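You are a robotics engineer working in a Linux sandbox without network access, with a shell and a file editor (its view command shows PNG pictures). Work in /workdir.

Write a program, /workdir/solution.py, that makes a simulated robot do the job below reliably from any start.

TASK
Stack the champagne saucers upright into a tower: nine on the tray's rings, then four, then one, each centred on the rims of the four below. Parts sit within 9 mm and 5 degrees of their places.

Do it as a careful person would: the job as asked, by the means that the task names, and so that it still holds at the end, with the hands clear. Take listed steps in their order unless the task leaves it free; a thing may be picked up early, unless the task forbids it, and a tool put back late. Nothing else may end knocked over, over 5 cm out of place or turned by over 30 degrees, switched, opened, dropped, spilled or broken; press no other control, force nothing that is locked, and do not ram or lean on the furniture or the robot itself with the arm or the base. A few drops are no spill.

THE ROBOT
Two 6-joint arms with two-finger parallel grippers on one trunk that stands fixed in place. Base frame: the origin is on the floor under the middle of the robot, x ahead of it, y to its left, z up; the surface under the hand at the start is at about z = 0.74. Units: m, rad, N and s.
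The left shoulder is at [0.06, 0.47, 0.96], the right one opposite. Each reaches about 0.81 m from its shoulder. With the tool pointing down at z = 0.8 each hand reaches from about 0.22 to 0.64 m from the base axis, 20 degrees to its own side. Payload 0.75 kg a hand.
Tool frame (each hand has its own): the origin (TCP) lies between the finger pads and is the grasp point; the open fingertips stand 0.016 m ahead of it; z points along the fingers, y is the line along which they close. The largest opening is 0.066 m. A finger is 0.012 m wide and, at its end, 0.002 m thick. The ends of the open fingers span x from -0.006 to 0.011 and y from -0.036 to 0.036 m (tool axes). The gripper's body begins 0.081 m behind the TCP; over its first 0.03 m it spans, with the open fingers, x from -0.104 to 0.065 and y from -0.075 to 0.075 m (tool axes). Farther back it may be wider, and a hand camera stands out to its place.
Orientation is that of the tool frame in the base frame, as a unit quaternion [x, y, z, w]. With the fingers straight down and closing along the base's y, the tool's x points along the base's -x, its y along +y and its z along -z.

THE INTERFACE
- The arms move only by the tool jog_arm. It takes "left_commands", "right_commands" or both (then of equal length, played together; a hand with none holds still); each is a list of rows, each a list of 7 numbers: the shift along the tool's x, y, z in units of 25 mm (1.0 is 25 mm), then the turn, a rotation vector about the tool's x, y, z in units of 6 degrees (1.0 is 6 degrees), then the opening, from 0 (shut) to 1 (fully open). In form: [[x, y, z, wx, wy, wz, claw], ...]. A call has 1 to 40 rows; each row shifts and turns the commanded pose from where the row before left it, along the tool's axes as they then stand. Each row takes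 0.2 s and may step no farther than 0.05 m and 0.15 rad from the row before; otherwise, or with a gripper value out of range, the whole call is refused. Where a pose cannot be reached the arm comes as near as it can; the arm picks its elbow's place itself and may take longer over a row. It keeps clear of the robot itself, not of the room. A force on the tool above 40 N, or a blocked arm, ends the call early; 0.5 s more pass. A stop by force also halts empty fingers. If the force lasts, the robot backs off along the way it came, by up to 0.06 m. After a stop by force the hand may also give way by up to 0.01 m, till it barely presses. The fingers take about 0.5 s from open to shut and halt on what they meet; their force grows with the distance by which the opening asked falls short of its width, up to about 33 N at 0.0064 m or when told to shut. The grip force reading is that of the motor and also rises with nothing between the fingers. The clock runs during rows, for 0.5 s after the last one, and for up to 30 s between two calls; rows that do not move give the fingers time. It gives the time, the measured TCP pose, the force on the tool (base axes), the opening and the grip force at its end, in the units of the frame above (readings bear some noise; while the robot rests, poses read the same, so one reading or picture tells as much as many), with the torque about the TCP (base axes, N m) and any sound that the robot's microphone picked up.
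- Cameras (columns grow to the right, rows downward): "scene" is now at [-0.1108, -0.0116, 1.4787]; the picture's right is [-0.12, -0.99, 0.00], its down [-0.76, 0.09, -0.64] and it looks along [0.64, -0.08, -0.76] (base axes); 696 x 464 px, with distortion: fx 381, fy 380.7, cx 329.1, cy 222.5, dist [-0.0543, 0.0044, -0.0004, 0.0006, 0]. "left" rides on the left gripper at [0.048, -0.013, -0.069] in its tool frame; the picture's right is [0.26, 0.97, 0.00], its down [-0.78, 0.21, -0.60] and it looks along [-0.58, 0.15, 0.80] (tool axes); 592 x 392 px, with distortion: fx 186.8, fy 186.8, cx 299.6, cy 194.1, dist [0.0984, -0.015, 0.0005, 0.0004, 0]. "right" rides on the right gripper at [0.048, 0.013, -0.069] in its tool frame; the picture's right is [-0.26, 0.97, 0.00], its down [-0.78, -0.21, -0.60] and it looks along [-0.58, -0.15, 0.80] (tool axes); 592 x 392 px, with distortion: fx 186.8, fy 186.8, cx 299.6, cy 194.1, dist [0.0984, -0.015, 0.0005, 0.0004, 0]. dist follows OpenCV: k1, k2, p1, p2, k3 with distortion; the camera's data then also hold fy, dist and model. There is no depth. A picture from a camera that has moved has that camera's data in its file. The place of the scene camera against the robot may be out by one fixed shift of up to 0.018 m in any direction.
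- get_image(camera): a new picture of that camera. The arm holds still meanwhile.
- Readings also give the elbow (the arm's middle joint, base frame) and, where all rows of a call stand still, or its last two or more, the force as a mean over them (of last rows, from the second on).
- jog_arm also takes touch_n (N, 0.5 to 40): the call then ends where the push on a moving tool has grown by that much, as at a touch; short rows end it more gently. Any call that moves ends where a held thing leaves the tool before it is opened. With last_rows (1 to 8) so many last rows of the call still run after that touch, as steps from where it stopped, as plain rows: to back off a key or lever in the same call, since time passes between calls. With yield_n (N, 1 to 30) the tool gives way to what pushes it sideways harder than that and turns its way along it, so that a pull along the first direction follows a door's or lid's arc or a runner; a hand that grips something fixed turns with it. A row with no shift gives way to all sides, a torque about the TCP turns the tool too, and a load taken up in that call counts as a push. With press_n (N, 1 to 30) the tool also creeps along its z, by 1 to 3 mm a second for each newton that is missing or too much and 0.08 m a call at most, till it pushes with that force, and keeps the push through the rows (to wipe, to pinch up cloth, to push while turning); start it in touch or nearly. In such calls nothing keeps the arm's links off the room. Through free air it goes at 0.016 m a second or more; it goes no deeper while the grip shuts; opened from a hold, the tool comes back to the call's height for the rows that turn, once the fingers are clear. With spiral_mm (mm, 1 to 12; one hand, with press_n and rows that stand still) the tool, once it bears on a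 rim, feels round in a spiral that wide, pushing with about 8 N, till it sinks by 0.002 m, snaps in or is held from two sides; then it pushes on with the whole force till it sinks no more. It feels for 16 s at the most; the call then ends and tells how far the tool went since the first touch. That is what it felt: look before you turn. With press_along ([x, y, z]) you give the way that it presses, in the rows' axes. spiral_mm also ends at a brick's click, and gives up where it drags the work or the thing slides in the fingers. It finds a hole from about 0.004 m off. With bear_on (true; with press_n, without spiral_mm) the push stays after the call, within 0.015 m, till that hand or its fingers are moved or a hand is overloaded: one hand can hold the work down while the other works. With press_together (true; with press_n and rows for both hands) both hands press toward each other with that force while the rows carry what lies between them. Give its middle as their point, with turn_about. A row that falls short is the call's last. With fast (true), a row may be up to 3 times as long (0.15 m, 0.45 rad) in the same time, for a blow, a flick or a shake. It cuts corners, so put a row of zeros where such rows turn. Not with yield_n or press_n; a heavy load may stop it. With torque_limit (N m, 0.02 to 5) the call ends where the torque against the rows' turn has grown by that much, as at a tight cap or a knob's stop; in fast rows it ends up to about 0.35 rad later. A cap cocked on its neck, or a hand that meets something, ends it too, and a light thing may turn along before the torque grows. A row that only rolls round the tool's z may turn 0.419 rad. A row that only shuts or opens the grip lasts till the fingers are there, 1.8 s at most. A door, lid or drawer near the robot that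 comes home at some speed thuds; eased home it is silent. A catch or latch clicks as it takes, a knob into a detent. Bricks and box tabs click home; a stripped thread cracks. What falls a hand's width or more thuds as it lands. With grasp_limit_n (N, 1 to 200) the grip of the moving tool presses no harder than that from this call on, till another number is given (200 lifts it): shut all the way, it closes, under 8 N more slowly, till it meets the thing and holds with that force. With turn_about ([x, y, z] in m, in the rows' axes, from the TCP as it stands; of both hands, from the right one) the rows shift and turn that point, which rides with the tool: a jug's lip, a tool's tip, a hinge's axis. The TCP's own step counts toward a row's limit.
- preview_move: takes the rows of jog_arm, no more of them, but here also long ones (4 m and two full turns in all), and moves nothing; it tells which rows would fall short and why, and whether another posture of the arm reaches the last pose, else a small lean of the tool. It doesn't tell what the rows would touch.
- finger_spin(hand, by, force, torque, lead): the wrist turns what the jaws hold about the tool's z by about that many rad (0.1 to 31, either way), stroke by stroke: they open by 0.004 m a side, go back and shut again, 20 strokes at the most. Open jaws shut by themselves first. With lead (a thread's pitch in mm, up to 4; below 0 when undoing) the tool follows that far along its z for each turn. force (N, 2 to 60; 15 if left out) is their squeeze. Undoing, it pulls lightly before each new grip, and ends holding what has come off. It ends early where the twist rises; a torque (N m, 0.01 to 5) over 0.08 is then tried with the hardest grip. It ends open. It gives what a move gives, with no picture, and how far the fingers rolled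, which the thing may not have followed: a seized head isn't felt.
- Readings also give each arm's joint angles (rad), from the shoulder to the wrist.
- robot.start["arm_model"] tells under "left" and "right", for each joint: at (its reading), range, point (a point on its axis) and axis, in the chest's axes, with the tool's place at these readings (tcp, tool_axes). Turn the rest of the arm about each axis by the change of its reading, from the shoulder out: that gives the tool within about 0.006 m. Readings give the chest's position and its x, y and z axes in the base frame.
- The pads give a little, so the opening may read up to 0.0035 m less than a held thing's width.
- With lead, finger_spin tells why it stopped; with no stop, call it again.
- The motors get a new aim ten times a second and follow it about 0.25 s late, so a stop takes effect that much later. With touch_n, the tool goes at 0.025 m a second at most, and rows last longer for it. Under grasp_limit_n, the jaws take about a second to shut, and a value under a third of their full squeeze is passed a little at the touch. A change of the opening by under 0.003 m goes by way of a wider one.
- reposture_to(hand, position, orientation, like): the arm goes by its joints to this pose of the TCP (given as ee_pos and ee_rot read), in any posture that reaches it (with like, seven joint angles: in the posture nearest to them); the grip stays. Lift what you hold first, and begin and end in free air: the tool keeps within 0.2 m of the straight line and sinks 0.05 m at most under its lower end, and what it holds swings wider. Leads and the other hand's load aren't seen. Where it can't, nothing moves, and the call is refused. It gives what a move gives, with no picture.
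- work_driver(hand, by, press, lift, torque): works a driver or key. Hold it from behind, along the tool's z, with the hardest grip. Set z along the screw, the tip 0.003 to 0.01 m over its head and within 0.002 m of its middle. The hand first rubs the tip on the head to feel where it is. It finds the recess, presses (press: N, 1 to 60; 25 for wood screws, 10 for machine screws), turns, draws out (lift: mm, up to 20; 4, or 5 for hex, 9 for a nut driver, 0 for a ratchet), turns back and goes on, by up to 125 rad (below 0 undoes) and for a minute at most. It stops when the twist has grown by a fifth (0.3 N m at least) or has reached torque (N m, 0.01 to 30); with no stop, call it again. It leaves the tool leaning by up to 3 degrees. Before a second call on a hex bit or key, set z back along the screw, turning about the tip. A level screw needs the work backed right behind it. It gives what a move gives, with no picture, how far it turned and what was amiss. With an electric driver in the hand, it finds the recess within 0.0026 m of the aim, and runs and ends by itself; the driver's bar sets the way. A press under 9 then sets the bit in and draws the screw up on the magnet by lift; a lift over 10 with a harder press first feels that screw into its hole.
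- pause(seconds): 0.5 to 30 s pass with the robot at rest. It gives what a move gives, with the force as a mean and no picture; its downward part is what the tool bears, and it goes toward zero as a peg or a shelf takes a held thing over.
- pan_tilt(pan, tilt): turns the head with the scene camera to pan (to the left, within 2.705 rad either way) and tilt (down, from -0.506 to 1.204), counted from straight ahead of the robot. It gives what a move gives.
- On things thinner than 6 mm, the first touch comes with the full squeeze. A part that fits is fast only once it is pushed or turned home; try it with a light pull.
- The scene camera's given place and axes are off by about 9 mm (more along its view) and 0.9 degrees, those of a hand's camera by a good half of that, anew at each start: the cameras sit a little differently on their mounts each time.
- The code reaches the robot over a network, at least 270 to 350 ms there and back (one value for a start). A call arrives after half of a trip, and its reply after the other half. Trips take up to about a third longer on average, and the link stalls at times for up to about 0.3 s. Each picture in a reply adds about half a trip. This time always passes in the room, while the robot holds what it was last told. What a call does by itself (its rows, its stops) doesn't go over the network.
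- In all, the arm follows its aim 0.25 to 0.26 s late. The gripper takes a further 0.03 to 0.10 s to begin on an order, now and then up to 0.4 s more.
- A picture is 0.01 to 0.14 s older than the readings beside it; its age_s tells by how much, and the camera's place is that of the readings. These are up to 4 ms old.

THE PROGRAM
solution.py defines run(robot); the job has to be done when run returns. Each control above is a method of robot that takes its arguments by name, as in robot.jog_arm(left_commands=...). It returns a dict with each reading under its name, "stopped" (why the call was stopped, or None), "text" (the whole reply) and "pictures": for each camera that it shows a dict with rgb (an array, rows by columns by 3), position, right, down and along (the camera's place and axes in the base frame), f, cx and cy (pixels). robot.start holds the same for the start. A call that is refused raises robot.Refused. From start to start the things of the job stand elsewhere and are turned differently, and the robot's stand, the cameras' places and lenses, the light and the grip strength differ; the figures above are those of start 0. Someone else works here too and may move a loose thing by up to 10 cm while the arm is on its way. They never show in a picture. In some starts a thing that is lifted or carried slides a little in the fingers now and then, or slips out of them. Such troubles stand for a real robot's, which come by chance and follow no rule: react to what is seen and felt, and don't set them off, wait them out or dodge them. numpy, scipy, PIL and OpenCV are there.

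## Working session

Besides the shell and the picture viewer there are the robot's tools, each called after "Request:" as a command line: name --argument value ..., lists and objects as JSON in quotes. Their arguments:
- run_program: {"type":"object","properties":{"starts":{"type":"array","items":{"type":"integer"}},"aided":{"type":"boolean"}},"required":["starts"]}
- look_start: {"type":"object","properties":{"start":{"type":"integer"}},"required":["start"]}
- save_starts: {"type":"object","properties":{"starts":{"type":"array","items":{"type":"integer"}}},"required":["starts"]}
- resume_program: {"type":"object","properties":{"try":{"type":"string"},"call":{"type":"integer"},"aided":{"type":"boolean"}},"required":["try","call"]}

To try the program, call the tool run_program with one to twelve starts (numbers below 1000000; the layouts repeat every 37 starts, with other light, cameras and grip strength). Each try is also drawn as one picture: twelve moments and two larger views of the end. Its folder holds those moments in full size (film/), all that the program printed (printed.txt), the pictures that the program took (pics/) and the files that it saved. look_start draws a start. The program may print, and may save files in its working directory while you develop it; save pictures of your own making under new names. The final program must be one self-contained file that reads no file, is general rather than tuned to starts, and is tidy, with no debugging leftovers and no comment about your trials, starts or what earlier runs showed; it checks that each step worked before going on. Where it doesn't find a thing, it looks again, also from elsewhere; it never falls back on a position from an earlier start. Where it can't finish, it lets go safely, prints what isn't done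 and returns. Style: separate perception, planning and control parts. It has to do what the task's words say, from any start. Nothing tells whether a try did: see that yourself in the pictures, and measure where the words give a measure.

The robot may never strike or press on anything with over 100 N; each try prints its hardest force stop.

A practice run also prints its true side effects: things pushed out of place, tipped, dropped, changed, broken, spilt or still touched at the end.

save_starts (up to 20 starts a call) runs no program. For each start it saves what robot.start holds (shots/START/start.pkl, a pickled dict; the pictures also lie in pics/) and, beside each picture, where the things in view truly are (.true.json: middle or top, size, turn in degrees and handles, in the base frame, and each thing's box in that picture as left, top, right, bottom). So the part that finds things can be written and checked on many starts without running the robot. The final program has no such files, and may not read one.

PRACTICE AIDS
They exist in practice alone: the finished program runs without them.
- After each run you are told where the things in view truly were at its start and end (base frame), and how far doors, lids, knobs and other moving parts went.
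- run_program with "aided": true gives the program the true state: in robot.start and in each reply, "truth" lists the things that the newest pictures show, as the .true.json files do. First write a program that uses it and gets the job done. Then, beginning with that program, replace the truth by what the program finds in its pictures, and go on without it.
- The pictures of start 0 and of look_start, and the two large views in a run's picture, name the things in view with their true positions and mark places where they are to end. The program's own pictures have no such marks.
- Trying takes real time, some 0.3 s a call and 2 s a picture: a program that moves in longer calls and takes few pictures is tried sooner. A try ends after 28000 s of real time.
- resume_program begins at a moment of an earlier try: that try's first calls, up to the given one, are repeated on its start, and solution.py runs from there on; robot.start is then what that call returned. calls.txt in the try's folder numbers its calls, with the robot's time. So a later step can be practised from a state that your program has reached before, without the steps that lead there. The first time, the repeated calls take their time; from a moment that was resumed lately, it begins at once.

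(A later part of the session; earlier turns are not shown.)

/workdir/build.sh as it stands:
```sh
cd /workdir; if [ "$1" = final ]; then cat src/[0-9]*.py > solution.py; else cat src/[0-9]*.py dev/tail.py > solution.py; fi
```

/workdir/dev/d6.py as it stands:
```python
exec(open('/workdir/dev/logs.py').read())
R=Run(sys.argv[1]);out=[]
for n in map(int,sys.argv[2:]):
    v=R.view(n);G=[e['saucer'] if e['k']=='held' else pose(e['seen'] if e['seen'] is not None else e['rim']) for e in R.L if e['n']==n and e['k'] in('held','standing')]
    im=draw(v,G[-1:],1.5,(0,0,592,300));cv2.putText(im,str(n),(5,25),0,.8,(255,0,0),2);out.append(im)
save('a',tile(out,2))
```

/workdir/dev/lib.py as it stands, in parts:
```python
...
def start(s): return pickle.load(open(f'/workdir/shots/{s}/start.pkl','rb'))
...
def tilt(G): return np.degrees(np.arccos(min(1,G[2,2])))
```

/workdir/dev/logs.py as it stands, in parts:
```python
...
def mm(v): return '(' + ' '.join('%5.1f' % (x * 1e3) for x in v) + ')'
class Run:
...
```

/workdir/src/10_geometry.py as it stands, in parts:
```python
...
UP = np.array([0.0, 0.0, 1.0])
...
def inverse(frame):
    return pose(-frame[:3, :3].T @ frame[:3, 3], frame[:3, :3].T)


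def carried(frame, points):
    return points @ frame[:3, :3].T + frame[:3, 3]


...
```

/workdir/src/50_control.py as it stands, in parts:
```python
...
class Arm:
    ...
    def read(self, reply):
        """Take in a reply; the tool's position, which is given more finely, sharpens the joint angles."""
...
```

Request:
run_program --starts '[67,69,72,74,75,76,77,78,79,80,81,82]'

```text
start 67: the program ran to its end; ended at 807 s after 349 calls; force stops 0; side effects: none; picture: runs/015_start67/film.png
truly, at the start (base frame, m): tower tray middle [0.42, -0.09, 0.747], turned -90.0 degrees; champagne saucer middle [0.293, 0.161, 0.79], turned 171.0 degrees; champagne saucer middle [0.455, 0.129, 0.79], turned -84.0 degrees; champagne saucer middle [0.63, -0.1, 0.79], turned 172.0 degrees; champagne saucer middle [0.612, 0.158, 0.79], turned 7.0 degrees; champagne saucer middle [0.277, 0.27, 0.79], turned -83.0 degrees; champagne saucer middle [0.451, 0.255, 0.79], turned -160.0 degrees; champagne saucer middle [0.603, 0.271, 0.79], turned 13.0 degrees; champagne saucer middle [0.278, -0.307, 0.79], turned -103.0 degrees; champagne saucer middle [0.389, -0.304, 0.79], turned -93.0 degrees; champagne saucer middle [0.49, -0.32, 0.79], turned -86.0 degrees; champagne saucer middle [0.659, -0.24, 0.79], turned -107.0 degrees; champagne saucer middle [0.27, -0.424, 0.79], turned -75.0 degrees; champagne saucer middle [0.472, -0.429, 0.79], turned -85.0 degrees; champagne saucer middle [0.617, -0.429, 0.79], turned -15.0 degrees; light switch rocker middle [0.684, -0.4, 1.193], turned to 7.0 degrees (shut -7.0, open 7.0)
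truly, at the end (base frame, m): tower tray middle [0.42, -0.09, 0.747], turned -90.0 degrees; champagne saucer middle [0.419, -0.091, 0.995], turned 126.0 degrees; champagne saucer middle [0.423, -0.004, 0.795], turned -107.0 degrees; champagne saucer middle [0.505, -0.003, 0.795], turned -174.0 degrees; champagne saucer middle [0.376, -0.046, 0.895], turned -15.0 degrees; champagne saucer middle [0.333, -0.091, 0.795], turned 128.0 degrees; champagne saucer middle [0.333, -0.003, 0.795], turned 142.0 degrees; champagne saucer middle [0.419, -0.089, 0.795], turned -37.0 degrees; champagne saucer middle [0.335, -0.177, 0.795], turned -59.0 degrees; champagne saucer middle [0.42, -0.177, 0.795], turned -58.0 degrees; champagne saucer middle [0.376, -0.133, 0.895], turned -31.0 degrees; champagne saucer middle [0.504, -0.089, 0.795], turned -109.0 degrees; champagne saucer middle [0.506, -0.176, 0.795], turned 42.0 degrees; champagne saucer middle [0.463, -0.134, 0.895], turned 25.0 degrees; champagne saucer middle [0.463, -0.046, 0.895], turned 7.0 degrees; light switch rocker middle [0.684, -0.4, 1.193], turned to 7.0 degrees (shut -7.0, open 7.0)
truly, parts that move: light switch rocker turns from -7 (shut) to 7 (open) degrees: 7 at the start, 7 to 7 on the way, 7 at the end
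survey 42 30 28 15
61:1 80:1 99:1 118:5 FIX (0, 0.0, -1.0) 137:1 158:3 177:2 197:1 218:1 238:2 [2 1 1 1 2 3 1 1 1] 264:1 283:1 302:0 322:1 [0 1 1 1] 345:1 [1] The tower stands; the farthest saucer is seen 3 mm off its place.
real 1556 cpu 155 calls 349 sim 806

start 69: the program ran to its end; ended at 1348 s after 631 calls; force stops 0; side effects: ct saucer5 broken; picture: runs/015_start69/film.png
truly, at the start (base frame, m): tower tray middle [0.391, -0.037, 0.747], turned -86.0 degrees; champagne saucer middle [0.299, 0.195, 0.79], turned -85.0 degrees; champagne saucer middle [0.434, 0.186, 0.79], turned -70.0 degrees; champagne saucer middle [0.556, 0.246, 0.79], turned 87.0 degrees; champagne saucer middle [0.651, 0.229, 0.79], turned -90.0 degrees; champagne saucer middle [0.309, 0.308, 0.79], turned 167.0 degrees; champagne saucer middle [0.428, 0.301, 0.79], turned 3.0 degrees; champagne saucer middle [0.626, 0.059, 0.79], turned -157.0 degrees; champagne saucer middle [0.278, -0.266, 0.79], turned -88.0 degrees; champagne saucer middle [0.391, -0.258, 0.79], turned -75.0 degrees; champagne saucer middle [0.523, -0.262, 0.79], turned -89.0 degrees; champagne saucer middle [0.639, -0.244, 0.79], turned 42.0 degrees; champagne saucer middle [0.296, -0.39, 0.79], turned 54.0 degrees; champagne saucer middle [0.415, -0.367, 0.79], turned 90.0 degrees; champagne saucer middle [0.526, -0.371, 0.79], turned 178.0 degrees
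truly, at the end (base frame, m): tower tray middle [0.391, -0.037, 0.747], turned -86.0 degrees; champagne saucer middle [0.305, -0.042, 0.795], turned 166.0 degrees; champagne saucer middle [0.431, 0.01, 0.895], turned -115.0 degrees; champagne saucer middle [0.345, 0.005, 0.895], turned 38.0 degrees; champagne saucer middle [0.31, -0.128, 0.795], turned -126.0 degrees; champagne saucer middle [-8.213, 7.34, -60.023], turned -150.0 degrees; champagne saucer middle [0.47, 0.055, 0.795], turned -115.0 degrees; champagne saucer middle [0.396, -0.122, 0.795], turned -179.0 degrees; champagne saucer middle [0.477, -0.032, 0.795], turned 31.0 degrees; champagne saucer middle [0.482, -0.117, 0.795], turned -27.0 degrees; champagne saucer middle [0.35, -0.083, 0.895], turned -45.0 degrees; champagne saucer middle [0.299, 0.043, 0.795], turned 75.0 degrees; champagne saucer middle [0.384, 0.047, 0.795], turned -160.0 degrees; champagne saucer middle [0.39, -0.037, 0.795], turned -145.0 degrees; champagne saucer middle [0.435, -0.077, 0.895], turned -42.0 degrees; light switch rocker middle [0.684, -0.35, 1.193], turned to 7.0 degrees (shut -7.0, open 7.0)
truly, parts that move: light switch rocker turns from -7 (shut) to 7 (open) degrees: 7 at the start, 7 to 7 on the way, 7 at the end
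survey 41 29 28 14
61:1 80:0 While carrying: the saucer has left the fingers
Looking again: the saucer does not stand where it was to
survey 100 28 11 11
survey 118 33 11 11
137:1 156:1 176:2 195:1 215:1 235:1 255:2 [1 1 1 2 1 2 0 1 1] 281:1 301:1 320:2 340:1 [1 2 1 1] Looking again: no saucer is known that can be brought to the tower
survey 349 
survey 367 
Looking again: no saucer is known that can be brought to the tower
survey 373 11
survey 391 
Looking again: no saucer is known that can be brought to the tower
survey 397 10
survey 415 
Looking again: no saucer is known that can be brought to the tower
survey 421 10
survey 439 
Looking again: no saucer is known that can be brought to the tower
survey 445 12 10
survey 463 
Looking again: no saucer is known that can be brought to the tower
survey 469 
survey 487 
Looking again: no saucer is known that can be brought to the tower
survey 493 12
survey 511 
Looking again: no saucer is known that can be brought to the tower
survey 517 11
survey 535 
Looking again: no saucer is known that can be brought to the tower
survey 541 11
survey 559 
Looking again: no saucer is known that can be brought to the tower
survey 565 10 10
survey 583 10
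Looking again: no saucer is known that can be brought to the tower
survey 589 10
survey 607 
Looking again: no saucer is known that can be brought to the tower
survey 613 11 10
survey 631 
Looking again: no saucer is known that can be brought to the tower
Giving up: too many steps went wrong
Not done; slots (tier, row, column) still empty: (2, 0.0, 0.0)
real 2533 cpu 245 calls 631 sim 1347

start 72: the program ran to its end; ended at 766 s after 327 calls; force stops 0; side effects: none; picture: runs/015_start72/film.png
truly, at the start (base frame, m): tower tray middle [0.406, -0.049, 0.747], turned -93.0 degrees; champagne saucer middle [0.27, 0.199, 0.79], turned -80.0 degrees; champagne saucer middle [0.4, 0.164, 0.79], turned -86.0 degrees; champagne saucer middle [0.508, 0.192, 0.79], turned -99.0 degrees; champagne saucer middle [0.629, 0.162, 0.79], turned 10.0 degrees; champagne saucer middle [0.312, 0.316, 0.79], turned -65.0 degrees; champagne saucer middle [0.489, 0.307, 0.79], turned -85.0 degrees; champagne saucer middle [0.61, 0.334, 0.791], turned -174.0 degrees; champagne saucer middle [0.316, -0.265, 0.79], turned -88.0 degrees; champagne saucer middle [0.615, -0.282, 0.79], turned 82.0 degrees; champagne saucer middle [0.508, -0.277, 0.79], turned -91.0 degrees; champagne saucer middle [0.624, -0.017, 0.79], turned -171.0 degrees; champagne saucer middle [0.312, -0.375, 0.79], turned -90.0 degrees; champagne saucer middle [0.43, -0.396, 0.79], turned -143.0 degrees; champagne saucer middle [0.572, -0.403, 0.79], turned -166.0 degrees
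truly, at the end (base frame, m): tower tray middle [0.406, -0.049, 0.747], turned -93.0 degrees; champagne saucer middle [0.315, -0.129, 0.795], turned 145.0 degrees; champagne saucer middle [0.361, -0.089, 0.895], turned -152.0 degrees; champagne saucer middle [0.366, -0.003, 0.895], turned -149.0 degrees; champagne saucer middle [0.492, -0.054, 0.795], turned -17.0 degrees; champagne saucer middle [0.319, -0.044, 0.795], turned 144.0 degrees; champagne saucer middle [0.451, -0.008, 0.895], turned -143.0 degrees; champagne saucer middle [0.405, -0.049, 0.795], turned -171.0 degrees; champagne saucer middle [0.401, -0.137, 0.795], turned 8.0 degrees; champagne saucer middle [0.409, 0.036, 0.795], turned 126.0 degrees; champagne saucer middle [0.404, -0.05, 0.995], turned -40.0 degrees; champagne saucer middle [0.496, 0.033, 0.795], turned 168.0 degrees; champagne saucer middle [0.323, 0.04, 0.795], turned 71.0 degrees; champagne saucer middle [0.487, -0.137, 0.795], turned -23.0 degrees; champagne saucer middle [0.446, -0.095, 0.895], turned -118.0 degrees
truly, parts that move: light switch rocker turns from -7 (shut) to 7 (open) degrees: 7 at the start, 7 to 7 on the way, 7 at the end
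survey 40 33 31 14
60:1 80:3 100:1 119:1 139:2 158:1 178:2 198:1 218:0 [0 1 1 2 1 1 3 1 1] 242:1 262:0 281:1 300:0 [0 1 1 0] 323:1 [1] The tower stands; the farthest saucer is seen 3 mm off its place.
real 1553 cpu 153 calls 327 sim 766

start 74: the program ran to its end; ended at 756 s after 334 calls; force stops 0; side effects: none; picture: runs/015_start74/film.png
truly, at the start (base frame, m): tower tray middle [0.421, -0.043, 0.747], turned -91.0 degrees; champagne saucer middle [0.328, 0.165, 0.79], turned -87.0 degrees; champagne saucer middle [0.45, 0.186, 0.79], turned -80.0 degrees; champagne saucer middle [0.579, 0.185, 0.79], turned -113.0 degrees; champagne saucer middle [0.638, 0.009, 0.79], turned 102.0 degrees; champagne saucer middle [0.371, 0.307, 0.79], turned -60.0 degrees; champagne saucer middle [0.487, 0.306, 0.79], turned -98.0 degrees; champagne saucer middle [0.61, 0.309, 0.79], turned 85.0 degrees; champagne saucer middle [0.318, -0.273, 0.79], turned -87.0 degrees; champagne saucer middle [0.471, -0.268, 0.79], turned -101.0 degrees; champagne saucer middle [0.636, -0.264, 0.79], turned -98.0 degrees; champagne saucer middle [0.671, -0.119, 0.79], turned 131.0 degrees; champagne saucer middle [0.319, -0.395, 0.79], turned -86.0 degrees; champagne saucer middle [0.473, -0.386, 0.79], turned -94.0 degrees; champagne saucer middle [0.684, -0.397, 0.79], turned -92.0 degrees
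truly, at the end (base frame, m): tower tray middle [0.421, -0.043, 0.747], turned -91.0 degrees; champagne saucer middle [0.333, -0.043, 0.795], turned -140.0 degrees; champagne saucer middle [0.379, 0.001, 0.895], turned -121.0 degrees; champagne saucer middle [0.378, -0.085, 0.895], turned -158.0 degrees; champagne saucer middle [0.418, -0.129, 0.795], turned 120.0 degrees; champagne saucer middle [0.421, -0.043, 0.795], turned 178.0 degrees; champagne saucer middle [0.336, -0.13, 0.795], turned 168.0 degrees; champagne saucer middle [0.464, 0.0, 0.895], turned 43.0 degrees; champagne saucer middle [0.507, -0.045, 0.795], turned 25.0 degrees; champagne saucer middle [0.422, -0.046, 0.995], turned -47.0 degrees; champagne saucer middle [0.463, -0.088, 0.895], turned -75.0 degrees; champagne saucer middle [0.509, 0.041, 0.795], turned 143.0 degrees; champagne saucer middle [0.508, -0.129, 0.795], turned 117.0 degrees; champagne saucer middle [0.334, 0.043, 0.795], turned 38.0 degrees; champagne saucer middle [0.42, 0.042, 0.795], turned -74.0 degrees
truly, parts that move: light switch rocker turns from -7 (shut) to 7 (open) degrees: 7 at the start, 7 to 7 on the way, 7 at the end
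survey 41 31 30 14
63:0 83:0 102:3 121:1 140:1 161:1 183:2 204:4 224:1 [4 2 1 0 1 1 3 0 1] 247:1 267:1 286:1 307:1 [1 1 1 1] 331:2 [2] The tower stands; the farthest saucer is seen 4 mm off its place.
real 1505 cpu 150 calls 334 sim 756

start 75: the program ran to its end; ended at 781 s after 337 calls; force stops 0; side effects: none; picture: runs/015_start75/film.png
truly, at the start (base frame, m): tower tray middle [0.426, 0.067, 0.747], turned -91.0 degrees; champagne saucer middle [0.283, 0.284, 0.79], turned -90.0 degrees; champagne saucer middle [0.397, 0.28, 0.79], turned -90.0 degrees; champagne saucer middle [0.507, 0.282, 0.79], turned -90.0 degrees; champagne saucer middle [0.638, 0.273, 0.79], turned -91.0 degrees; champagne saucer middle [0.301, 0.414, 0.79], turned 174.0 degrees; champagne saucer middle [0.451, 0.4, 0.79], turned -77.0 degrees; champagne saucer middle [0.611, 0.398, 0.79], turned 34.0 degrees; champagne saucer middle [0.275, -0.146, 0.79], turned -85.0 degrees; champagne saucer middle [0.375, -0.164, 0.79], turned -89.0 degrees; champagne saucer middle [0.505, -0.198, 0.79], turned -80.0 degrees; champagne saucer middle [0.618, -0.149, 0.79], turned 171.0 degrees; champagne saucer middle [0.302, -0.292, 0.79], turned -52.0 degrees; champagne saucer middle [0.448, -0.308, 0.79], turned -97.0 degrees; champagne saucer middle [0.621, -0.293, 0.79], turned -162.0 degrees; light switch rocker middle [0.684, -0.25, 1.193], turned to 7.0 degrees (shut -7.0, open 7.0)
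truly, at the end (base frame, m): tower tray middle [0.426, 0.067, 0.747], turned -91.0 degrees; champagne saucer middle [0.337, -0.017, 0.795], turned 137.0 degrees; champagne saucer middle [0.426, 0.153, 0.795], turned -174.0 degrees; champagne saucer middle [0.383, 0.111, 0.895], turned -132.0 degrees; champagne saucer middle [0.512, 0.065, 0.795], turned -101.0 degrees; champagne saucer middle [0.513, 0.15, 0.795], turned 31.0 degrees; champagne saucer middle [0.343, 0.155, 0.795], turned -119.0 degrees; champagne saucer middle [0.469, 0.109, 0.895], turned 20.0 degrees; champagne saucer middle [0.426, 0.066, 0.995], turned -62.0 degrees; champagne saucer middle [0.426, 0.068, 0.795], turned -27.0 degrees; champagne saucer middle [0.382, 0.024, 0.895], turned -31.0 degrees; champagne saucer middle [0.468, 0.022, 0.895], turned -167.0 degrees; champagne saucer middle [0.423, -0.02, 0.795], turned 72.0 degrees; champagne saucer middle [0.513, -0.02, 0.795], turned -39.0 degrees; champagne saucer middle [0.341, 0.066, 0.795], turned -142.0 degrees; light switch rocker middle [0.684, -0.25, 1.193], turned to 7.0 degrees (shut -7.0, open 7.0)
truly, parts that move: light switch rocker turns from -7 (shut) to 7 (open) degrees: 7 at the start, 7 to 7 on the way, 7 at the end
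survey 42 31 29 14
62:1 83:2 103:1 124:1 146:2 167:2 186:1 206:0 225:2 [1 1 2 2 2 1 1 1 2] 250:1 272:1 292:1 312:0 [1 0 1 1] 334:1 [1] The tower stands; the farthest saucer is seen 2 mm off its place.
real 1542 cpu 151 calls 337 sim 781

start 76: the program ran to its end; ended at 810 s after 341 calls; force stops 0; side effects: none; picture: runs/015_start76/film.png
truly, at the start (base frame, m): tower tray middle [0.408, 0.012, 0.747], turned -92.0 degrees; champagne saucer middle [0.292, 0.229, 0.79], turned -86.0 degrees; champagne saucer middle [0.4, 0.231, 0.79], turned -80.0 degrees; champagne saucer middle [0.515, 0.229, 0.79], turned -91.0 degrees; champagne saucer middle [0.64, 0.177, 0.79], turned 101.0 degrees; champagne saucer middle [0.294, 0.362, 0.79], turned -100.0 degrees; champagne saucer middle [0.44, 0.352, 0.79], turned -77.0 degrees; champagne saucer middle [0.58, 0.361, 0.79], turned -17.0 degrees; champagne saucer middle [0.271, -0.209, 0.79], turned -88.0 degrees; champagne saucer middle [0.386, -0.219, 0.79], turned -95.0 degrees; champagne saucer middle [0.532, -0.221, 0.79], turned -101.0 degrees; champagne saucer middle [0.623, -0.06, 0.79], turned -86.0 degrees; champagne saucer middle [0.274, -0.324, 0.79], turned -112.0 degrees; champagne saucer middle [0.467, -0.352, 0.79], turned 119.0 degrees; champagne saucer middle [0.606, -0.344, 0.79], turned -138.0 degrees; light switch rocker middle [0.684, -0.3, 1.193], turned to 7.0 degrees (shut -7.0, open 7.0)
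truly, at the end (base frame, m): tower tray middle [0.408, 0.012, 0.747], turned -92.0 degrees; champagne saucer middle [0.493, 0.009, 0.795], turned 179.0 degrees; champagne saucer middle [0.407, 0.013, 0.795], turned -135.0 degrees; champagne saucer middle [0.453, 0.054, 0.895], turned -132.0 degrees; champagne saucer middle [0.403, -0.075, 0.795], turned 90.0 degrees; champagne saucer middle [0.497, 0.095, 0.795], turned 139.0 degrees; champagne saucer middle [0.412, 0.097, 0.795], turned -134.0 degrees; champagne saucer middle [0.407, 0.013, 0.995], turned -50.0 degrees; champagne saucer middle [0.323, 0.099, 0.795], turned 26.0 degrees; champagne saucer middle [0.495, -0.078, 0.795], turned -53.0 degrees; champagne saucer middle [0.449, -0.034, 0.895], turned -72.0 degrees; champagne saucer middle [0.319, -0.072, 0.795], turned 173.0 degrees; champagne saucer middle [0.322, 0.014, 0.795], turned 15.0 degrees; champagne saucer middle [0.365, 0.056, 0.895], turned -174.0 degrees; champagne saucer middle [0.364, -0.03, 0.895], turned -118.0 degrees; light switch rocker middle [0.684, -0.3, 1.193], turned to 7.0 degrees (shut -7.0, open 7.0)
truly, parts that move: light switch rocker turns from -7 (shut) to 7 (open) degrees: 7 at the start, 7 to 7 on the way, 7 at the end
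survey 41 35 32 19
60:4 81:2 100:3 119:2 138:1 Looking again: the saucer is no longer where it was
survey 147 32 32 13
166:1 188:2 208:2 229:1 [1 1 2 1 2 2 3 3 2] 254:1 274:2 296:0 315:1 [1 0 1 2] 338:0 [0] The tower stands; the farthest saucer is seen 3 mm off its place.
real 1581 cpu 154 calls 341 sim 810

start 77: the program ran to its end; ended at 783 s after 357 calls; force stops 0; side effects: none; picture: runs/015_start77/film.png
truly, at the start (base frame, m): tower tray middle [0.447, -0.046, 0.747], turned -86.0 degrees; champagne saucer middle [0.272, 0.169, 0.79], turned -88.0 degrees; champagne saucer middle [0.401, 0.175, 0.79], turned -87.0 degrees; champagne saucer middle [0.533, 0.174, 0.79], turned -82.0 degrees; champagne saucer middle [0.656, 0.211, 0.79], turned -102.0 degrees; champagne saucer middle [0.322, 0.304, 0.79], turned -84.0 degrees; champagne saucer middle [0.446, 0.304, 0.79], turned -91.0 degrees; champagne saucer middle [0.552, 0.285, 0.79], turned -90.0 degrees; champagne saucer middle [0.278, -0.272, 0.79], turned -79.0 degrees; champagne saucer middle [0.394, -0.291, 0.79], turned -84.0 degrees; champagne saucer middle [0.521, -0.283, 0.79], turned -97.0 degrees; champagne saucer middle [0.626, -0.262, 0.79], turned -93.0 degrees; champagne saucer middle [0.308, -0.414, 0.79], turned -173.0 degrees; champagne saucer middle [0.429, -0.411, 0.79], turned -127.0 degrees; champagne saucer middle [0.622, -0.414, 0.79], turned -42.0 degrees; light switch rocker middle [0.684, -0.35, 1.193], turned to 7.0 degrees (shut -7.0, open 7.0)
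truly, at the end (base frame, m): tower tray middle [0.447, -0.046, 0.747], turned -86.0 degrees; champagne saucer middle [0.539, -0.125, 0.795], turned -145.0 degrees; champagne saucer middle [0.363, -0.052, 0.795], turned -140.0 degrees; champagne saucer middle [0.486, 0.0, 0.895], turned -118.0 degrees; champagne saucer middle [0.37, -0.137, 0.795], turned -131.0 degrees; champagne saucer middle [0.445, -0.046, 0.795], turned 153.0 degrees; champagne saucer middle [0.527, 0.047, 0.795], turned -144.0 degrees; champagne saucer middle [0.4, -0.006, 0.895], turned -134.0 degrees; champagne saucer middle [0.453, -0.133, 0.795], turned 14.0 degrees; champagne saucer middle [0.353, 0.034, 0.795], turned -10.0 degrees; champagne saucer middle [0.491, -0.087, 0.895], turned -59.0 degrees; champagne saucer middle [0.445, -0.046, 0.995], turned -77.0 degrees; champagne saucer middle [0.439, 0.041, 0.795], turned -33.0 degrees; champagne saucer middle [0.531, -0.04, 0.795], turned -11.0 degrees; champagne saucer middle [0.406, -0.093, 0.895], turned -20.0 degrees; light switch rocker middle [0.684, -0.35, 1.193], turned to 7.0 degrees (shut -7.0, open 7.0)
truly, parts that move: light switch rocker turns from -7 (shut) to 7 (open) degrees: 7 at the start, 7 to 7 on the way, 7 at the end
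survey 41 33 32 13
62:1 82:1 102:1 121:1 143:1 162:0 181:1 201:3 222:2 [2 3 1 1 1 0 2 1 0] 250:6 FIX (1, 0.5, 0.5) 272:1 292:2 311:1 331:1 [1 1 2 1] 354:0 [0] The tower stands; the farthest saucer is seen 3 mm off its place.
real 1553 cpu 159 calls 357 sim 783

start 78: the program ran to its end; ended at 789 s after 354 calls; force stops 0; side effects: none; picture: runs/015_start78/film.png
truly, at the start (base frame, m): tower tray middle [0.47, -0.04, 0.747], turned -90.0 degrees; champagne saucer middle [0.338, 0.191, 0.79], turned -70.0 degrees; champagne saucer middle [0.447, 0.187, 0.79], turned -90.0 degrees; champagne saucer middle [0.569, 0.174, 0.79], turned -72.0 degrees; champagne saucer middle [0.69, 0.092, 0.79], turned 21.0 degrees; champagne saucer middle [0.347, 0.312, 0.79], turned 99.0 degrees; champagne saucer middle [0.477, 0.317, 0.79], turned -85.0 degrees; champagne saucer middle [0.613, 0.303, 0.79], turned -45.0 degrees; champagne saucer middle [0.334, -0.286, 0.79], turned 149.0 degrees; champagne saucer middle [0.46, -0.262, 0.79], turned -74.0 degrees; champagne saucer middle [0.682, -0.133, 0.79], turned 8.0 degrees; champagne saucer middle [0.597, -0.256, 0.79], turned 45.0 degrees; champagne saucer middle [0.367, -0.408, 0.79], turned -158.0 degrees; champagne saucer middle [0.535, -0.388, 0.79], turned -77.0 degrees; champagne saucer middle [0.677, -0.387, 0.79], turned -52.0 degrees; light switch rocker middle [0.734, -0.35, 1.193], turned to 7.0 degrees (shut -7.0, open 7.0)
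truly, at the end (base frame, m): tower tray middle [0.47, -0.04, 0.747], turned -90.0 degrees; champagne saucer middle [0.469, 0.047, 0.795], turned -114.0 degrees; champagne saucer middle [0.47, -0.041, 0.795], turned -141.0 degrees; champagne saucer middle [0.513, 0.006, 0.895], turned -110.0 degrees; champagne saucer middle [0.381, -0.125, 0.795], turned 14.0 degrees; champagne saucer middle [0.386, -0.042, 0.795], turned -36.0 degrees; champagne saucer middle [0.555, 0.047, 0.795], turned -151.0 degrees; champagne saucer middle [0.427, 0.003, 0.895], turned -87.0 degrees; champagne saucer middle [0.381, 0.048, 0.795], turned -91.0 degrees; champagne saucer middle [0.471, -0.041, 0.995], turned -16.0 degrees; champagne saucer middle [0.469, -0.125, 0.795], turned 13.0 degrees; champagne saucer middle [0.515, -0.083, 0.895], turned 57.0 degrees; champagne saucer middle [0.556, -0.128, 0.795], turned -42.0 degrees; champagne saucer middle [0.426, -0.084, 0.895], turned -20.0 degrees; champagne saucer middle [0.558, -0.041, 0.795], turned -37.0 degrees
truly, parts that move: light switch rocker turns from -7 (shut) to 7 (open) degrees: 7 at the start, 7 to 7 on the way, 7 at the end
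survey 40 28 27 12
63:2 84:1 104:2 125:2 145:1 165:1 186:5 FIX (0, 0.0, 0.0) 207:2 227:3 247:3 [2 3 3 1 2 1 0 2 1] 271:2 291:2 310:1 330:0 [0 1 2 2] 351:1 [1] The tower stands; the farthest saucer is seen 3 mm off its place.
real 1568 cpu 154 calls 354 sim 789

start 79: the program ran to its end; ended at 816 s after 345 calls; force stops 0; side effects: none; picture: runs/015_start79/film.png
truly, at the start (base frame, m): tower tray middle [0.434, -0.031, 0.747], turned -91.0 degrees; champagne saucer middle [0.325, 0.188, 0.79], turned -103.0 degrees; champagne saucer middle [0.441, 0.19, 0.79], turned -90.0 degrees; champagne saucer middle [0.609, 0.35, 0.79], turned 115.0 degrees; champagne saucer middle [0.683, -0.114, 0.79], turned -58.0 degrees; champagne saucer middle [0.374, 0.302, 0.79], turned -83.0 degrees; champagne saucer middle [0.55, 0.216, 0.79], turned -91.0 degrees; champagne saucer middle [0.68, 0.129, 0.79], turned 84.0 degrees; champagne saucer middle [0.334, -0.248, 0.79], turned -79.0 degrees; champagne saucer middle [0.448, -0.247, 0.79], turned -98.0 degrees; champagne saucer middle [0.561, -0.279, 0.79], turned -177.0 degrees; champagne saucer middle [0.677, -0.285, 0.79], turned 72.0 degrees; champagne saucer middle [0.365, -0.363, 0.79], turned 8.0 degrees; champagne saucer middle [0.472, -0.378, 0.79], turned -90.0 degrees; champagne saucer middle [0.602, -0.417, 0.79], turned -84.0 degrees; light switch rocker middle [0.734, -0.35, 1.193], turned to 7.0 degrees (shut -7.0, open 7.0)
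truly, at the end (base frame, m): tower tray middle [0.434, -0.031, 0.747], turned -91.0 degrees; champagne saucer middle [0.348, -0.118, 0.795], turned -169.0 degrees; champagne saucer middle [0.48, 0.011, 0.895], turned -134.0 degrees; champagne saucer middle [0.389, -0.074, 0.895], turned 57.0 degrees; champagne saucer middle [0.52, 0.053, 0.795], turned -47.0 degrees; champagne saucer middle [0.35, -0.032, 0.795], turned 153.0 degrees; champagne saucer middle [0.391, 0.014, 0.895], turned -131.0 degrees; champagne saucer middle [0.433, -0.118, 0.795], turned 55.0 degrees; champagne saucer middle [0.518, -0.12, 0.795], turned 15.0 degrees; champagne saucer middle [0.521, -0.033, 0.795], turned -48.0 degrees; champagne saucer middle [0.434, -0.033, 0.995], turned -129.0 degrees; champagne saucer middle [0.436, 0.056, 0.795], turned 92.0 degrees; champagne saucer middle [0.348, 0.057, 0.795], turned 163.0 degrees; champagne saucer middle [0.434, -0.033, 0.795], turned -12.0 degrees; champagne saucer middle [0.477, -0.076, 0.895], turned -37.0 degrees
truly, parts that move: light switch rocker turns from -7 (shut) to 7 (open) degrees: 7 at the start, 7 to 7 on the way, 7 at the end
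survey 41 32 32 14
60:3 Looking again: the saucer is no longer where it was
survey 68 30 29 17
87:1 106:2 126:1 148:2 168:1 188:2 210:4 229:3 [3 4 2 1 2 1 2 1 3] 260:1 280:2 299:1 318:0 [1 0 1 2] 341:1 [1] The tower stands; the farthest saucer is seen 4 mm off its place.
real 1583 cpu 157 calls 345 sim 816

start 80: the program ran to its end; ended at 813 s after 364 calls; force stops 0; side effects: none; picture: runs/015_start80/film.png
truly, at the start (base frame, m): tower tray middle [0.404, 0.044, 0.747], turned -91.0 degrees; champagne saucer middle [0.285, 0.282, 0.79], turned 104.0 degrees; champagne saucer middle [0.399, 0.274, 0.79], turned -104.0 degrees; champagne saucer middle [0.536, 0.282, 0.79], turned 107.0 degrees; champagne saucer middle [0.657, 0.291, 0.79], turned 168.0 degrees; champagne saucer middle [0.298, 0.401, 0.79], turned -69.0 degrees; champagne saucer middle [0.414, 0.391, 0.79], turned -94.0 degrees; champagne saucer middle [0.556, 0.419, 0.79], turned -93.0 degrees; champagne saucer middle [0.281, -0.194, 0.79], turned -2.0 degrees; champagne saucer middle [0.634, 0.059, 0.79], turned 18.0 degrees; champagne saucer middle [0.411, -0.175, 0.79], turned 168.0 degrees; champagne saucer middle [0.631, -0.098, 0.79], turned -25.0 degrees; champagne saucer middle [0.316, -0.292, 0.79], turned -2.0 degrees; champagne saucer middle [0.459, -0.32, 0.79], turned 59.0 degrees; champagne saucer middle [0.591, -0.246, 0.79], turned 80.0 degrees
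truly, at the end (base frame, m): tower tray middle [0.404, 0.044, 0.747], turned -91.0 degrees; champagne saucer middle [0.319, -0.042, 0.795], turned -35.0 degrees; champagne saucer middle [0.491, 0.13, 0.795], turned 144.0 degrees; champagne saucer middle [0.447, 0.087, 0.895], turned 58.0 degrees; champagne saucer middle [0.404, 0.131, 0.795], turned -155.0 degrees; champagne saucer middle [0.404, -0.041, 0.795], turned 129.0 degrees; champagne saucer middle [0.49, 0.043, 0.795], turned 120.0 degrees; champagne saucer middle [0.403, 0.043, 0.995], turned -162.0 degrees; champagne saucer middle [0.405, 0.045, 0.795], turned 87.0 degrees; champagne saucer middle [0.488, -0.043, 0.795], turned 32.0 degrees; champagne saucer middle [0.362, 0.001, 0.895], turned -154.0 degrees; champagne saucer middle [0.319, 0.132, 0.795], turned 4.0 degrees; champagne saucer middle [0.317, 0.046, 0.795], turned 124.0 degrees; champagne saucer middle [0.447, 0.001, 0.895], turned 116.0 degrees; champagne saucer middle [0.361, 0.088, 0.895], turned 127.0 degrees; light switch rocker middle [0.684, -0.25, 1.193], turned to 7.0 degrees (shut -7.0, open 7.0)
truly, parts that move: light switch rocker turns from -7 (shut) to 7 (open) degrees: 7 at the start, 7 to 7 on the way, 7 at the end
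survey 40 33 32 15
60:1 Looking again: the saucer is no longer where it was
survey 68 32 31 14
88:1 109:0 130:5 FIX (0, 0.0, -1.0) 153:2 173:1 193:1 212:4 232:1 253:1 [4 1 1 2 1 1 0 1 1] 279:0 299:2 318:1 337:2 [1 2 2 0] 360:1 [1] The tower stands; the farthest saucer is seen 4 mm off its place.
real 1602 cpu 161 calls 364 sim 812

start 81: the program ran to its end; ended at 773 s after 344 calls; force stops 0; side effects: none; picture: runs/015_start81/film.png
truly, at the start (base frame, m): tower tray middle [0.4, 0.024, 0.747], turned -87.0 degrees; champagne saucer middle [0.283, 0.242, 0.79], turned -83.0 degrees; champagne saucer middle [0.427, 0.24, 0.79], turned -88.0 degrees; champagne saucer middle [0.63, 0.174, 0.79], turned 92.0 degrees; champagne saucer middle [0.638, 0.008, 0.79], turned -47.0 degrees; champagne saucer middle [0.313, 0.355, 0.79], turned 100.0 degrees; champagne saucer middle [0.417, 0.36, 0.79], turned -91.0 degrees; champagne saucer middle [0.594, 0.349, 0.79], turned -10.0 degrees; champagne saucer middle [0.282, -0.19, 0.79], turned -94.0 degrees; champagne saucer middle [0.405, -0.237, 0.79], turned 4.0 degrees; champagne saucer middle [0.528, -0.203, 0.79], turned -85.0 degrees; champagne saucer middle [0.636, -0.178, 0.79], turned 94.0 degrees; champagne saucer middle [0.288, -0.34, 0.79], turned 96.0 degrees; champagne saucer middle [0.454, -0.348, 0.79], turned -105.0 degrees; champagne saucer middle [0.62, -0.334, 0.79], turned 69.0 degrees
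truly, at the end (base frame, m): tower tray middle [0.4, 0.024, 0.747], turned -87.0 degrees; champagne saucer middle [0.406, -0.064, 0.795], turned 170.0 degrees; champagne saucer middle [0.485, 0.03, 0.795], turned -135.0 degrees; champagne saucer middle [0.439, 0.068, 0.895], turned 90.0 degrees; champagne saucer middle [0.49, -0.058, 0.795], turned -22.0 degrees; champagne saucer middle [0.48, 0.114, 0.795], turned -16.0 degrees; champagne saucer middle [0.32, -0.069, 0.795], turned -178.0 degrees; champagne saucer middle [0.396, 0.023, 0.995], turned -25.0 degrees; champagne saucer middle [0.4, 0.023, 0.795], turned -11.0 degrees; champagne saucer middle [0.354, 0.064, 0.895], turned 64.0 degrees; champagne saucer middle [0.446, -0.018, 0.895], turned -55.0 degrees; champagne saucer middle [0.396, 0.109, 0.795], turned 122.0 degrees; champagne saucer middle [0.313, 0.019, 0.795], turned -129.0 degrees; champagne saucer middle [0.359, -0.022, 0.895], turned -32.0 degrees; champagne saucer middle [0.31, 0.105, 0.795], turned 92.0 degrees; light switch rocker middle [0.684, -0.3, 1.193], turned to 7.0 degrees (shut -7.0, open 7.0)
truly, parts that move: light switch rocker turns from -7 (shut) to 7 (open) degrees: 7 at the start, 7 to 7 on the way, 7 at the end
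survey 42 31 29 16
61:1 80:2 100:5 FIX (0, 1.0, 0.0) 119:2 138:3 160:1 179:1 198:2 217:1 237:4 [4 2 1 3 1 1 1 2 2] 259:1 279:1 298:1 317:1 [1 1 1 1] 341:1 [1] The tower stands; the farthest saucer is seen 4 mm off its place.
real 1511 cpu 158 calls 344 sim 772

start 82: the program ran to its end; ended at 716 s after 324 calls; force stops 0; side effects: none; picture: runs/015_start82/film.png
truly, at the start (base frame, m): tower tray middle [0.397, -0.047, 0.747], turned -90.0 degrees; champagne saucer middle [0.273, 0.171, 0.79], turned -83.0 degrees; champagne saucer middle [0.395, 0.194, 0.79], turned -83.0 degrees; champagne saucer middle [0.529, 0.207, 0.79], turned -97.0 degrees; champagne saucer middle [0.624, -0.032, 0.79], turned 26.0 degrees; champagne saucer middle [0.28, 0.332, 0.79], turned 81.0 degrees; champagne saucer middle [0.505, 0.335, 0.79], turned 55.0 degrees; champagne saucer middle [0.645, 0.267, 0.79], turned -66.0 degrees; champagne saucer middle [0.295, -0.266, 0.79], turned -102.0 degrees; champagne saucer middle [0.398, -0.261, 0.79], turned -90.0 degrees; champagne saucer middle [0.504, -0.254, 0.79], turned -86.0 degrees; champagne saucer middle [0.628, -0.235, 0.79], turned -41.0 degrees; champagne saucer middle [0.322, -0.394, 0.79], turned -83.0 degrees; champagne saucer middle [0.446, -0.373, 0.79], turned -18.0 degrees; champagne saucer middle [0.596, -0.394, 0.79], turned -147.0 degrees; light switch rocker middle [0.684, -0.35, 1.193], turned to 7.0 degrees (shut -7.0, open 7.0)
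truly, at the end (base frame, m): tower tray middle [0.397, -0.047, 0.747], turned -90.0 degrees; champagne saucer middle [0.397, -0.048, 0.995], turned -122.0 degrees; champagne saucer middle [0.308, -0.133, 0.795], turned -155.0 degrees; champagne saucer middle [0.353, -0.003, 0.895], turned -133.0 degrees; champagne saucer middle [0.481, 0.04, 0.795], turned 3.0 degrees; champagne saucer middle [0.311, -0.047, 0.795], turned -73.0 degrees; champagne saucer middle [0.441, -0.002, 0.895], turned -12.0 degrees; champagne saucer middle [0.397, -0.047, 0.795], turned -91.0 degrees; champagne saucer middle [0.395, -0.133, 0.795], turned -29.0 degrees; champagne saucer middle [0.481, -0.045, 0.795], turned -34.0 degrees; champagne saucer middle [0.395, 0.038, 0.795], turned -41.0 degrees; champagne saucer middle [0.439, -0.089, 0.895], turned -44.0 degrees; champagne saucer middle [0.484, -0.132, 0.795], turned 33.0 degrees; champagne saucer middle [0.308, 0.038, 0.795], turned 71.0 degrees; champagne saucer middle [0.353, -0.091, 0.895], turned -105.0 degrees; light switch rocker middle [0.684, -0.35, 1.193], turned to 7.0 degrees (shut -7.0, open 7.0)
truly, parts that move: light switch rocker turns from -7 (shut) to 7 (open) degrees: 7 at the start, 7 to 7 on the way, 7 at the end
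survey 42 31 30 15
63:1 82:1 101:1 120:1 139:2 159:2 178:2 197:4 217:1 [4 2 1 1 2 2 1 1 1] 240:1 260:1 279:2 299:1 [1 2 1 1] 320:2 [2] The tower stands; the farthest saucer is seen 4 mm off its place.
real 1438 cpu 150 calls 324 sim 716
```

```bash
cd /workdir && cat > dev/g7.py <<'E'
exec(open('/workdir/dev/logs.py').read())
R=Run(sys.argv[1]);a,b=map(int,sys.argv[2:4]);h='left'
for e in R.L:
    if not a<=e['n']<=b:continue
    if e['k']=='move':h=e['grip'][0];print('MOVE',e['rim'],e['grip'],e['slot'])
    if e['k']=='jog_arm':r=e['reply'];print(e['n'],e['t'],e['by'][3:],r[h+'_ee_pos'],'w',r[h+'_width'],'F',r[h+'_grasp_force'],r[h+'_contact_force'],{k:v for k,v in r.items() if 'sound' in k})
    if e['k']=='get_image':print(e['n'],'pic',e['h'],e['by'][3:])
    if e['k']=='standing':print('   standing',e['rim'],e['seen'],e['ev'])
    if e['k']=='held':up=inverse(e['hold'])[:3,2];print('   held tip',mm(carried(e['hold'],.016*UP)),'tilt %.1f'%tilt(e['saucer']),'lean %.1f'%np.degrees(np.arctan2(-up[0],-up[2])))
E
python dev/g7.py 015_start69 80 96; ls runs/015_start69/film; python dev/d6.py 015_start69 82 84 88 90
```

```text
80 pic right ['confirm', 'see_standing', 'look']
   standing [ 0.4866 -0.1169  0.845 ] [ 0.4866 -0.1173  0.845 ] 0.519981955694477
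MOVE [0.308 0.308 0.84 ] ('left', -1, np.float64(0.3490658503988659)) (0, 1.0, 1.0)
81 195.1 ['use', 'park', 'travel', 'follow'] [0.2785, 0.4212, 1.1492] w 0.066 F 0.1 [0.4, 0.2, 0.2] {}
82 199.1 ['pick', 'travel', 'follow'] [0.3408, 0.2802, 0.8834] w 0.0222 F 0.0 [0.5, 0.1, 1.2] {}
83 pic left ['pick', 'see_standing', 'look']
   standing [0.308 0.308 0.84 ] [0.3088 0.3089 0.84  ] 0.5625205035245733
84 201.7 ['pick', 'approach', 'settle', 'follow'] [0.3409, 0.2802, 0.867] w 0.0222 F 0.1 [-0.7, -0.7, 1.5] {}
85 pic left ['pick', 'see_standing', 'look']
   standing [0.3088 0.3089 0.84  ] [0.3091 0.3084 0.84  ] 0.6856163265115903
86 205.4 ['pick', 'approach', 'settle', 'follow'] [0.3413, 0.2805, 0.8381] w 0.0222 F 0.0 [0.2, -0.4, 2.1] {}
87 207.0 ['pick', 'set_opening'] [0.342, 0.2811, 0.8375] w 0.0051 F 21.0 [0.8, -1.7, 4.3] {}
88 209.2 ['deliver', 'rise', 'follow'] [0.3406, 0.2833, 0.881] w 0.009 F 14.1 [-0.1, -0.1, -4.1] {}
89 210.7 ['let_go', 'set_opening'] [0.3408, 0.283, 0.8821] w 0.0219 F 0.1 [-0.4, 0.5, -2.3] {}
90 212.7 ['let_go', 'rise', 'follow'] [0.3407, 0.2845, 0.9267] w 0.0219 F 0.1 [-0.7, -0.1, -1.4] {}
91 217.5 ['confirm', 'close_look', 'look_from', 'travel', 'follow'] [0.4358, 0.0376, 0.8861] w 0.0219 F 0.0 [-3.8, 5.8, 0.2] {}
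92 pic left ['confirm', 'close_look', 'look_from', 'look']
   standing [0.4748 0.0555 0.845 ] None None
93 220.0 ['confirm', 'close_look', 'look_from', 'travel', 'follow'] [0.4357, 0.0367, 0.886] w 0.0219 F 0.1 [-3.7, 5.0, 0.2] {}
94 pic left ['confirm', 'close_look', 'look_from', 'look']
   standing [0.4748 0.0555 0.845 ] None None
95 222.6 [] [0.4362, 0.036, 0.8863] w 0.0219 F 0.0 [-3.3, 4.3, 0.5] {}
96 224.6 ['follow'] [0.4368, 0.0358, 0.9311] w 0.0219 F 0.2 [-0.5, -0.6, -3.0] {}
00_0s.png
01_119s.png
02_430s.png
03_810s.png
04_958s.png
05_1053s.png
06_1106s.png
07_1154s.png
08_1246s.png
09_1294s.png
10_1345s.png
11_1348s.pngTraceback (most recent call last):
  File "/workdir/dev/d6.py", line 4, in <module>
    v=R.view(n);G=[e['saucer'] if e['k']=='held' else pose(e['seen'] if e['seen'] is not None else e['rim']) for e in R.L if e['n']==n and e['k'] in('held','standing')]
  File "<string>", line 17, in view
KeyError: 82
```

```bash
cd /workdir && cat > solution.py <<'E'
import numpy as np
def show(d):
    t=[(t['centre'],t.get('tilt')) for t in d.get('truth') or [] if 'saucer' in t['name'] and np.hypot(t['centre'][0]-.31,t['centre'][1]-.31)<.08]
    print(d.get('time_s'),d.get('left_ee_pos'),d.get('left_width'),d.get('left_grasp_force'),d.get('stopped'),t)
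def run(robot):
    show(robot.start);print(robot.start['text'][:300])
    for _ in range(3):
        show(robot.get_image(camera='left'))
        d=robot.pause(seconds=.5);show(d);print(d['text'][:200].split('time_s')[0])
E
```

```text
(no output)
```

Request:
resume_program --try "015_start69" --call 88 --aided true

```text
start 69: the program ran to its end; ended at 215 s after 6 calls; force stops 0; side effects: ct saucer5 is still touched; picture: runs/016_start69/film.png
truly, at the start (base frame, m): tower tray middle [0.391, -0.037, 0.747], turned -86.0 degrees; champagne saucer middle [0.299, 0.195, 0.79], turned -85.0 degrees; champagne saucer middle [0.434, 0.186, 0.79], turned -70.0 degrees; champagne saucer middle [0.556, 0.246, 0.79], turned 87.0 degrees; champagne saucer middle [0.651, 0.229, 0.79], turned -90.0 degrees; champagne saucer middle [0.309, 0.308, 0.79], turned 167.0 degrees; champagne saucer middle [0.428, 0.301, 0.79], turned 3.0 degrees; champagne saucer middle [0.626, 0.059, 0.79], turned -157.0 degrees; champagne saucer middle [0.278, -0.266, 0.79], turned -88.0 degrees; champagne saucer middle [0.391, -0.258, 0.79], turned -75.0 degrees; champagne saucer middle [0.523, -0.262, 0.79], turned -89.0 degrees; champagne saucer middle [0.639, -0.244, 0.79], turned 42.0 degrees; champagne saucer middle [0.296, -0.39, 0.79], turned 54.0 degrees; champagne saucer middle [0.415, -0.367, 0.79], turned 90.0 degrees; champagne saucer middle [0.526, -0.371, 0.79], turned 178.0 degrees
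truly, at the end (base frame, m): tower tray middle [0.391, -0.037, 0.747], turned -86.0 degrees; champagne saucer middle [0.299, 0.195, 0.79], turned -85.0 degrees; champagne saucer middle [0.434, 0.186, 0.79], turned -70.0 degrees; champagne saucer middle [0.556, 0.246, 0.79], turned 87.0 degrees; champagne saucer middle [0.651, 0.229, 0.79], turned -90.0 degrees; champagne saucer middle [0.305, 0.315, 0.829], turned 169.0 degrees; champagne saucer middle [0.428, 0.301, 0.79], turned 3.0 degrees; champagne saucer middle [0.626, 0.059, 0.79], turned -157.0 degrees; champagne saucer middle [0.476, -0.032, 0.795], turned 31.0 degrees; champagne saucer middle [0.482, -0.117, 0.795], turned -27.0 degrees; champagne saucer middle [0.523, -0.262, 0.79], turned -89.0 degrees; champagne saucer middle [0.639, -0.244, 0.79], turned 42.0 degrees; champagne saucer middle [0.296, -0.39, 0.79], turned 54.0 degrees; champagne saucer middle [0.415, -0.367, 0.79], turned 90.0 degrees; champagne saucer middle [0.526, -0.371, 0.79], turned 178.0 degrees; light switch rocker middle [0.684, -0.35, 1.193], turned to 7.0 degrees (shut -7.0, open 7.0)
truly, parts that move: light switch rocker turns from -7 (shut) to 7 (open) degrees: 7 at the start, 7 to 7 on the way, 7 at the end
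209.2 [0.3406, 0.2832, 0.881] 0.009 14.2 None [([0.317, 0.304, 0.818], 16)]
time_s: 209.2
left_ee_pos: [0.3406, 0.2832, 0.881]
left_ee_rot: [-0.408, 0.889, 0.163, 0.131]
left_contact_force: [0.1, -0.5, -4.1]
left_moment: [-0.13, -0.13, 0.05]
left_width: 0.009
left_grasp_force: 14.2
left_joint angles: [0.794, 0.236, 0.0, 1.955, -0.38, 1.204, 1.84]
left_elbow: [0.1499, 0.379,
None None None None None [([0.304, 0.315, 0.828], 7)]
211.0 [0.3407, 0.2832, 0.8816] 0.0039 21.1 None [([0.305, 0.315, 0.829], 6)]

None None None None None [([0.305, 0.315, 0.829], 6)]
212.8 [0.341, 0.283, 0.882] 0.0039 21.1 None [([0.305, 0.315, 0.829], 6)]

None None None None None [([0.305, 0.315, 0.829], 6)]
214.6 [0.3413, 0.2829, 0.8823] 0.0039 21.3 None [([0.305, 0.315, 0.829], 6)]
```

```bash
cd /workdir && sh build.sh && cat > dev/g8.py <<'E'
exec(open('/workdir/dev/logs.py').read())
import collections
for d in sorted(glob.glob('/workdir/runs/01[2345]*')):
  R=Run(os.path.basename(d));h='left';seqs=[];cur=[]
  for e in R.L:
    if e['k']=='move':h=e['grip'][0];cur=[];seqs.append(cur)
    if e['k']=='jog_arm' and seqs:
        r=e['reply']
        if r[h+'_grasp_force']>3 or r[h+'_width']<.015:cur.append((e['n'],r[h+'_width']*1e3,r[h+'_grasp_force']))
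  out=[]
  F=np.median([c[2] for s in seqs for c in s])
  for s in seqs:
    if len(s)<2:continue
    w=np.array([c[1] for c in s]);f=np.array([c[2] for c in s])
    if np.abs(np.diff(w)).max()>.8 or f.min()<F-2:out.append('%d: '%s[0][0]+' '.join('%.1f'%c[1]+('/%.0f'%c[2] if c[2]<F-2 else '') for c in s))
  print(os.path.basename(d),'F %.0f'%F,len(out),' | '.join(out[:4]))
E
python dev/g8.py
```

```text
012_start2 F 33 1 140: 4.0 2.2 2.2 2.2 2.2 2.2 2.2 2.2
012_start3 F 21 0 
012_start4 F 33 3 87: 4.3 4.3 4.3 4.3 4.3 4.3 3.1 3.1 3.1 3.1 | 266: 4.7 3.5 3.5 3.5 3.5 3.5 3.5 3.5 3.5 | 286: 4.7 4.7 3.9 3.9 3.9 3.9 3.9 3.9 3.9
012_start5 F 31 0 
012_start6 F 33 0 
012_start7 F 33 0 
012_start8 F 27 0 
012_start9 F 30 1 83: 4.1 3.9 2.8 2.8 2.8 2.8 2.8 2.8 2.8 2.8 2.8 2.8 2.8
013_start10 F 33 0 
013_start11 F 33 0 
013_start16 F 28 0 
013_start17 F 33 0 
013_start20 F 33 0 
013_start21 F 31 0 
013_start24 F 30 0 
013_start29 F 33 0 
013_start31 F 33 0 
013_start33 F 33 2 109: 4.7 3.6 3.6 3.6 3.6 3.6 3.6 3.6 3.6 3.6 | 290: 5.0 5.0 4.0 4.0 4.0 4.0 4.0 4.0
013_start34 F 33 1 65: 4.2 4.2 2.9 2.9 2.9 2.9 2.9 2.9 2.9
013_start36 F 22 0 
014_start49 F 33 0 
014_start50 F 30 0 
014_start51 F 33 0 
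014_start52 F 26 0 
014_start55 F 30 2 47: 4.4 4.3 3.4 3.4 3.4 3.2 3.2 3.2 3.2 3.2 | 197: 4.3 4.3 4.2 3.2 3.2 3.2 3.2 3.2
014_start56 F 33 0 
014_start59 F 29 0 
014_start60 F 33 0 
014_start62 F 23 2 270: 4.1 4.1 3.1 3.1 3.1 3.1 3.1 3.1 | 313: 4.7 4.7 3.2 3.2 3.2 3.2 3.2 3.2
014_start63 F 33 0 
014_start64 F 26 0 
014_start65 F 33 0 
015_start67 F 33 0 
015_start69 F 21 1 87: 5.1 9.0/14
015_start72 F 29 3 145: 4.8 3.0 2.2 2.2 2.2 2.2 2.2 2.2 | 185: 4.8 4.8 3.3 3.3 3.3 3.3 3.3 3.3 | 204: 4.8 3.0 2.6 2.6 2.6 2.6 2.6 2.6 2.6
015_start74 F 23 2 89: 4.6 4.6 3.4 3.4 3.4 3.4 3.4 3.4 | 211: 3.8 3.8 2.3 2.3 2.3 2.3 2.3 2.3
015_start75 F 33 3 152: 4.6 4.6 3.3 3.3 3.3 3.3 3.3 3.3 3.3 3.3 | 173: 4.3 4.3 3.0 3.0 3.0 3.0 3.0 3.0 | 257: 4.3 4.3 3.0 3.0 3.0 3.0 3.0 3.0 3.0 3.0
015_start76 F 31 1 195: 4.4 4.4 3.6 3.6 3.6 3.6 3.6 3.6
015_start77 F 33 0 
015_start78 F 33 2 69: 4.6 4.6 2.6 2.6 2.6 2.6 2.6 2.6 2.6 2.6 | 317: 4.3 4.3 3.1 3.1 3.1 3.1 3.1 3.1
015_start79 F 33 0 
015_start80 F 29 0 
015_start81 F 33 0 
015_start82 F 33 0 
```

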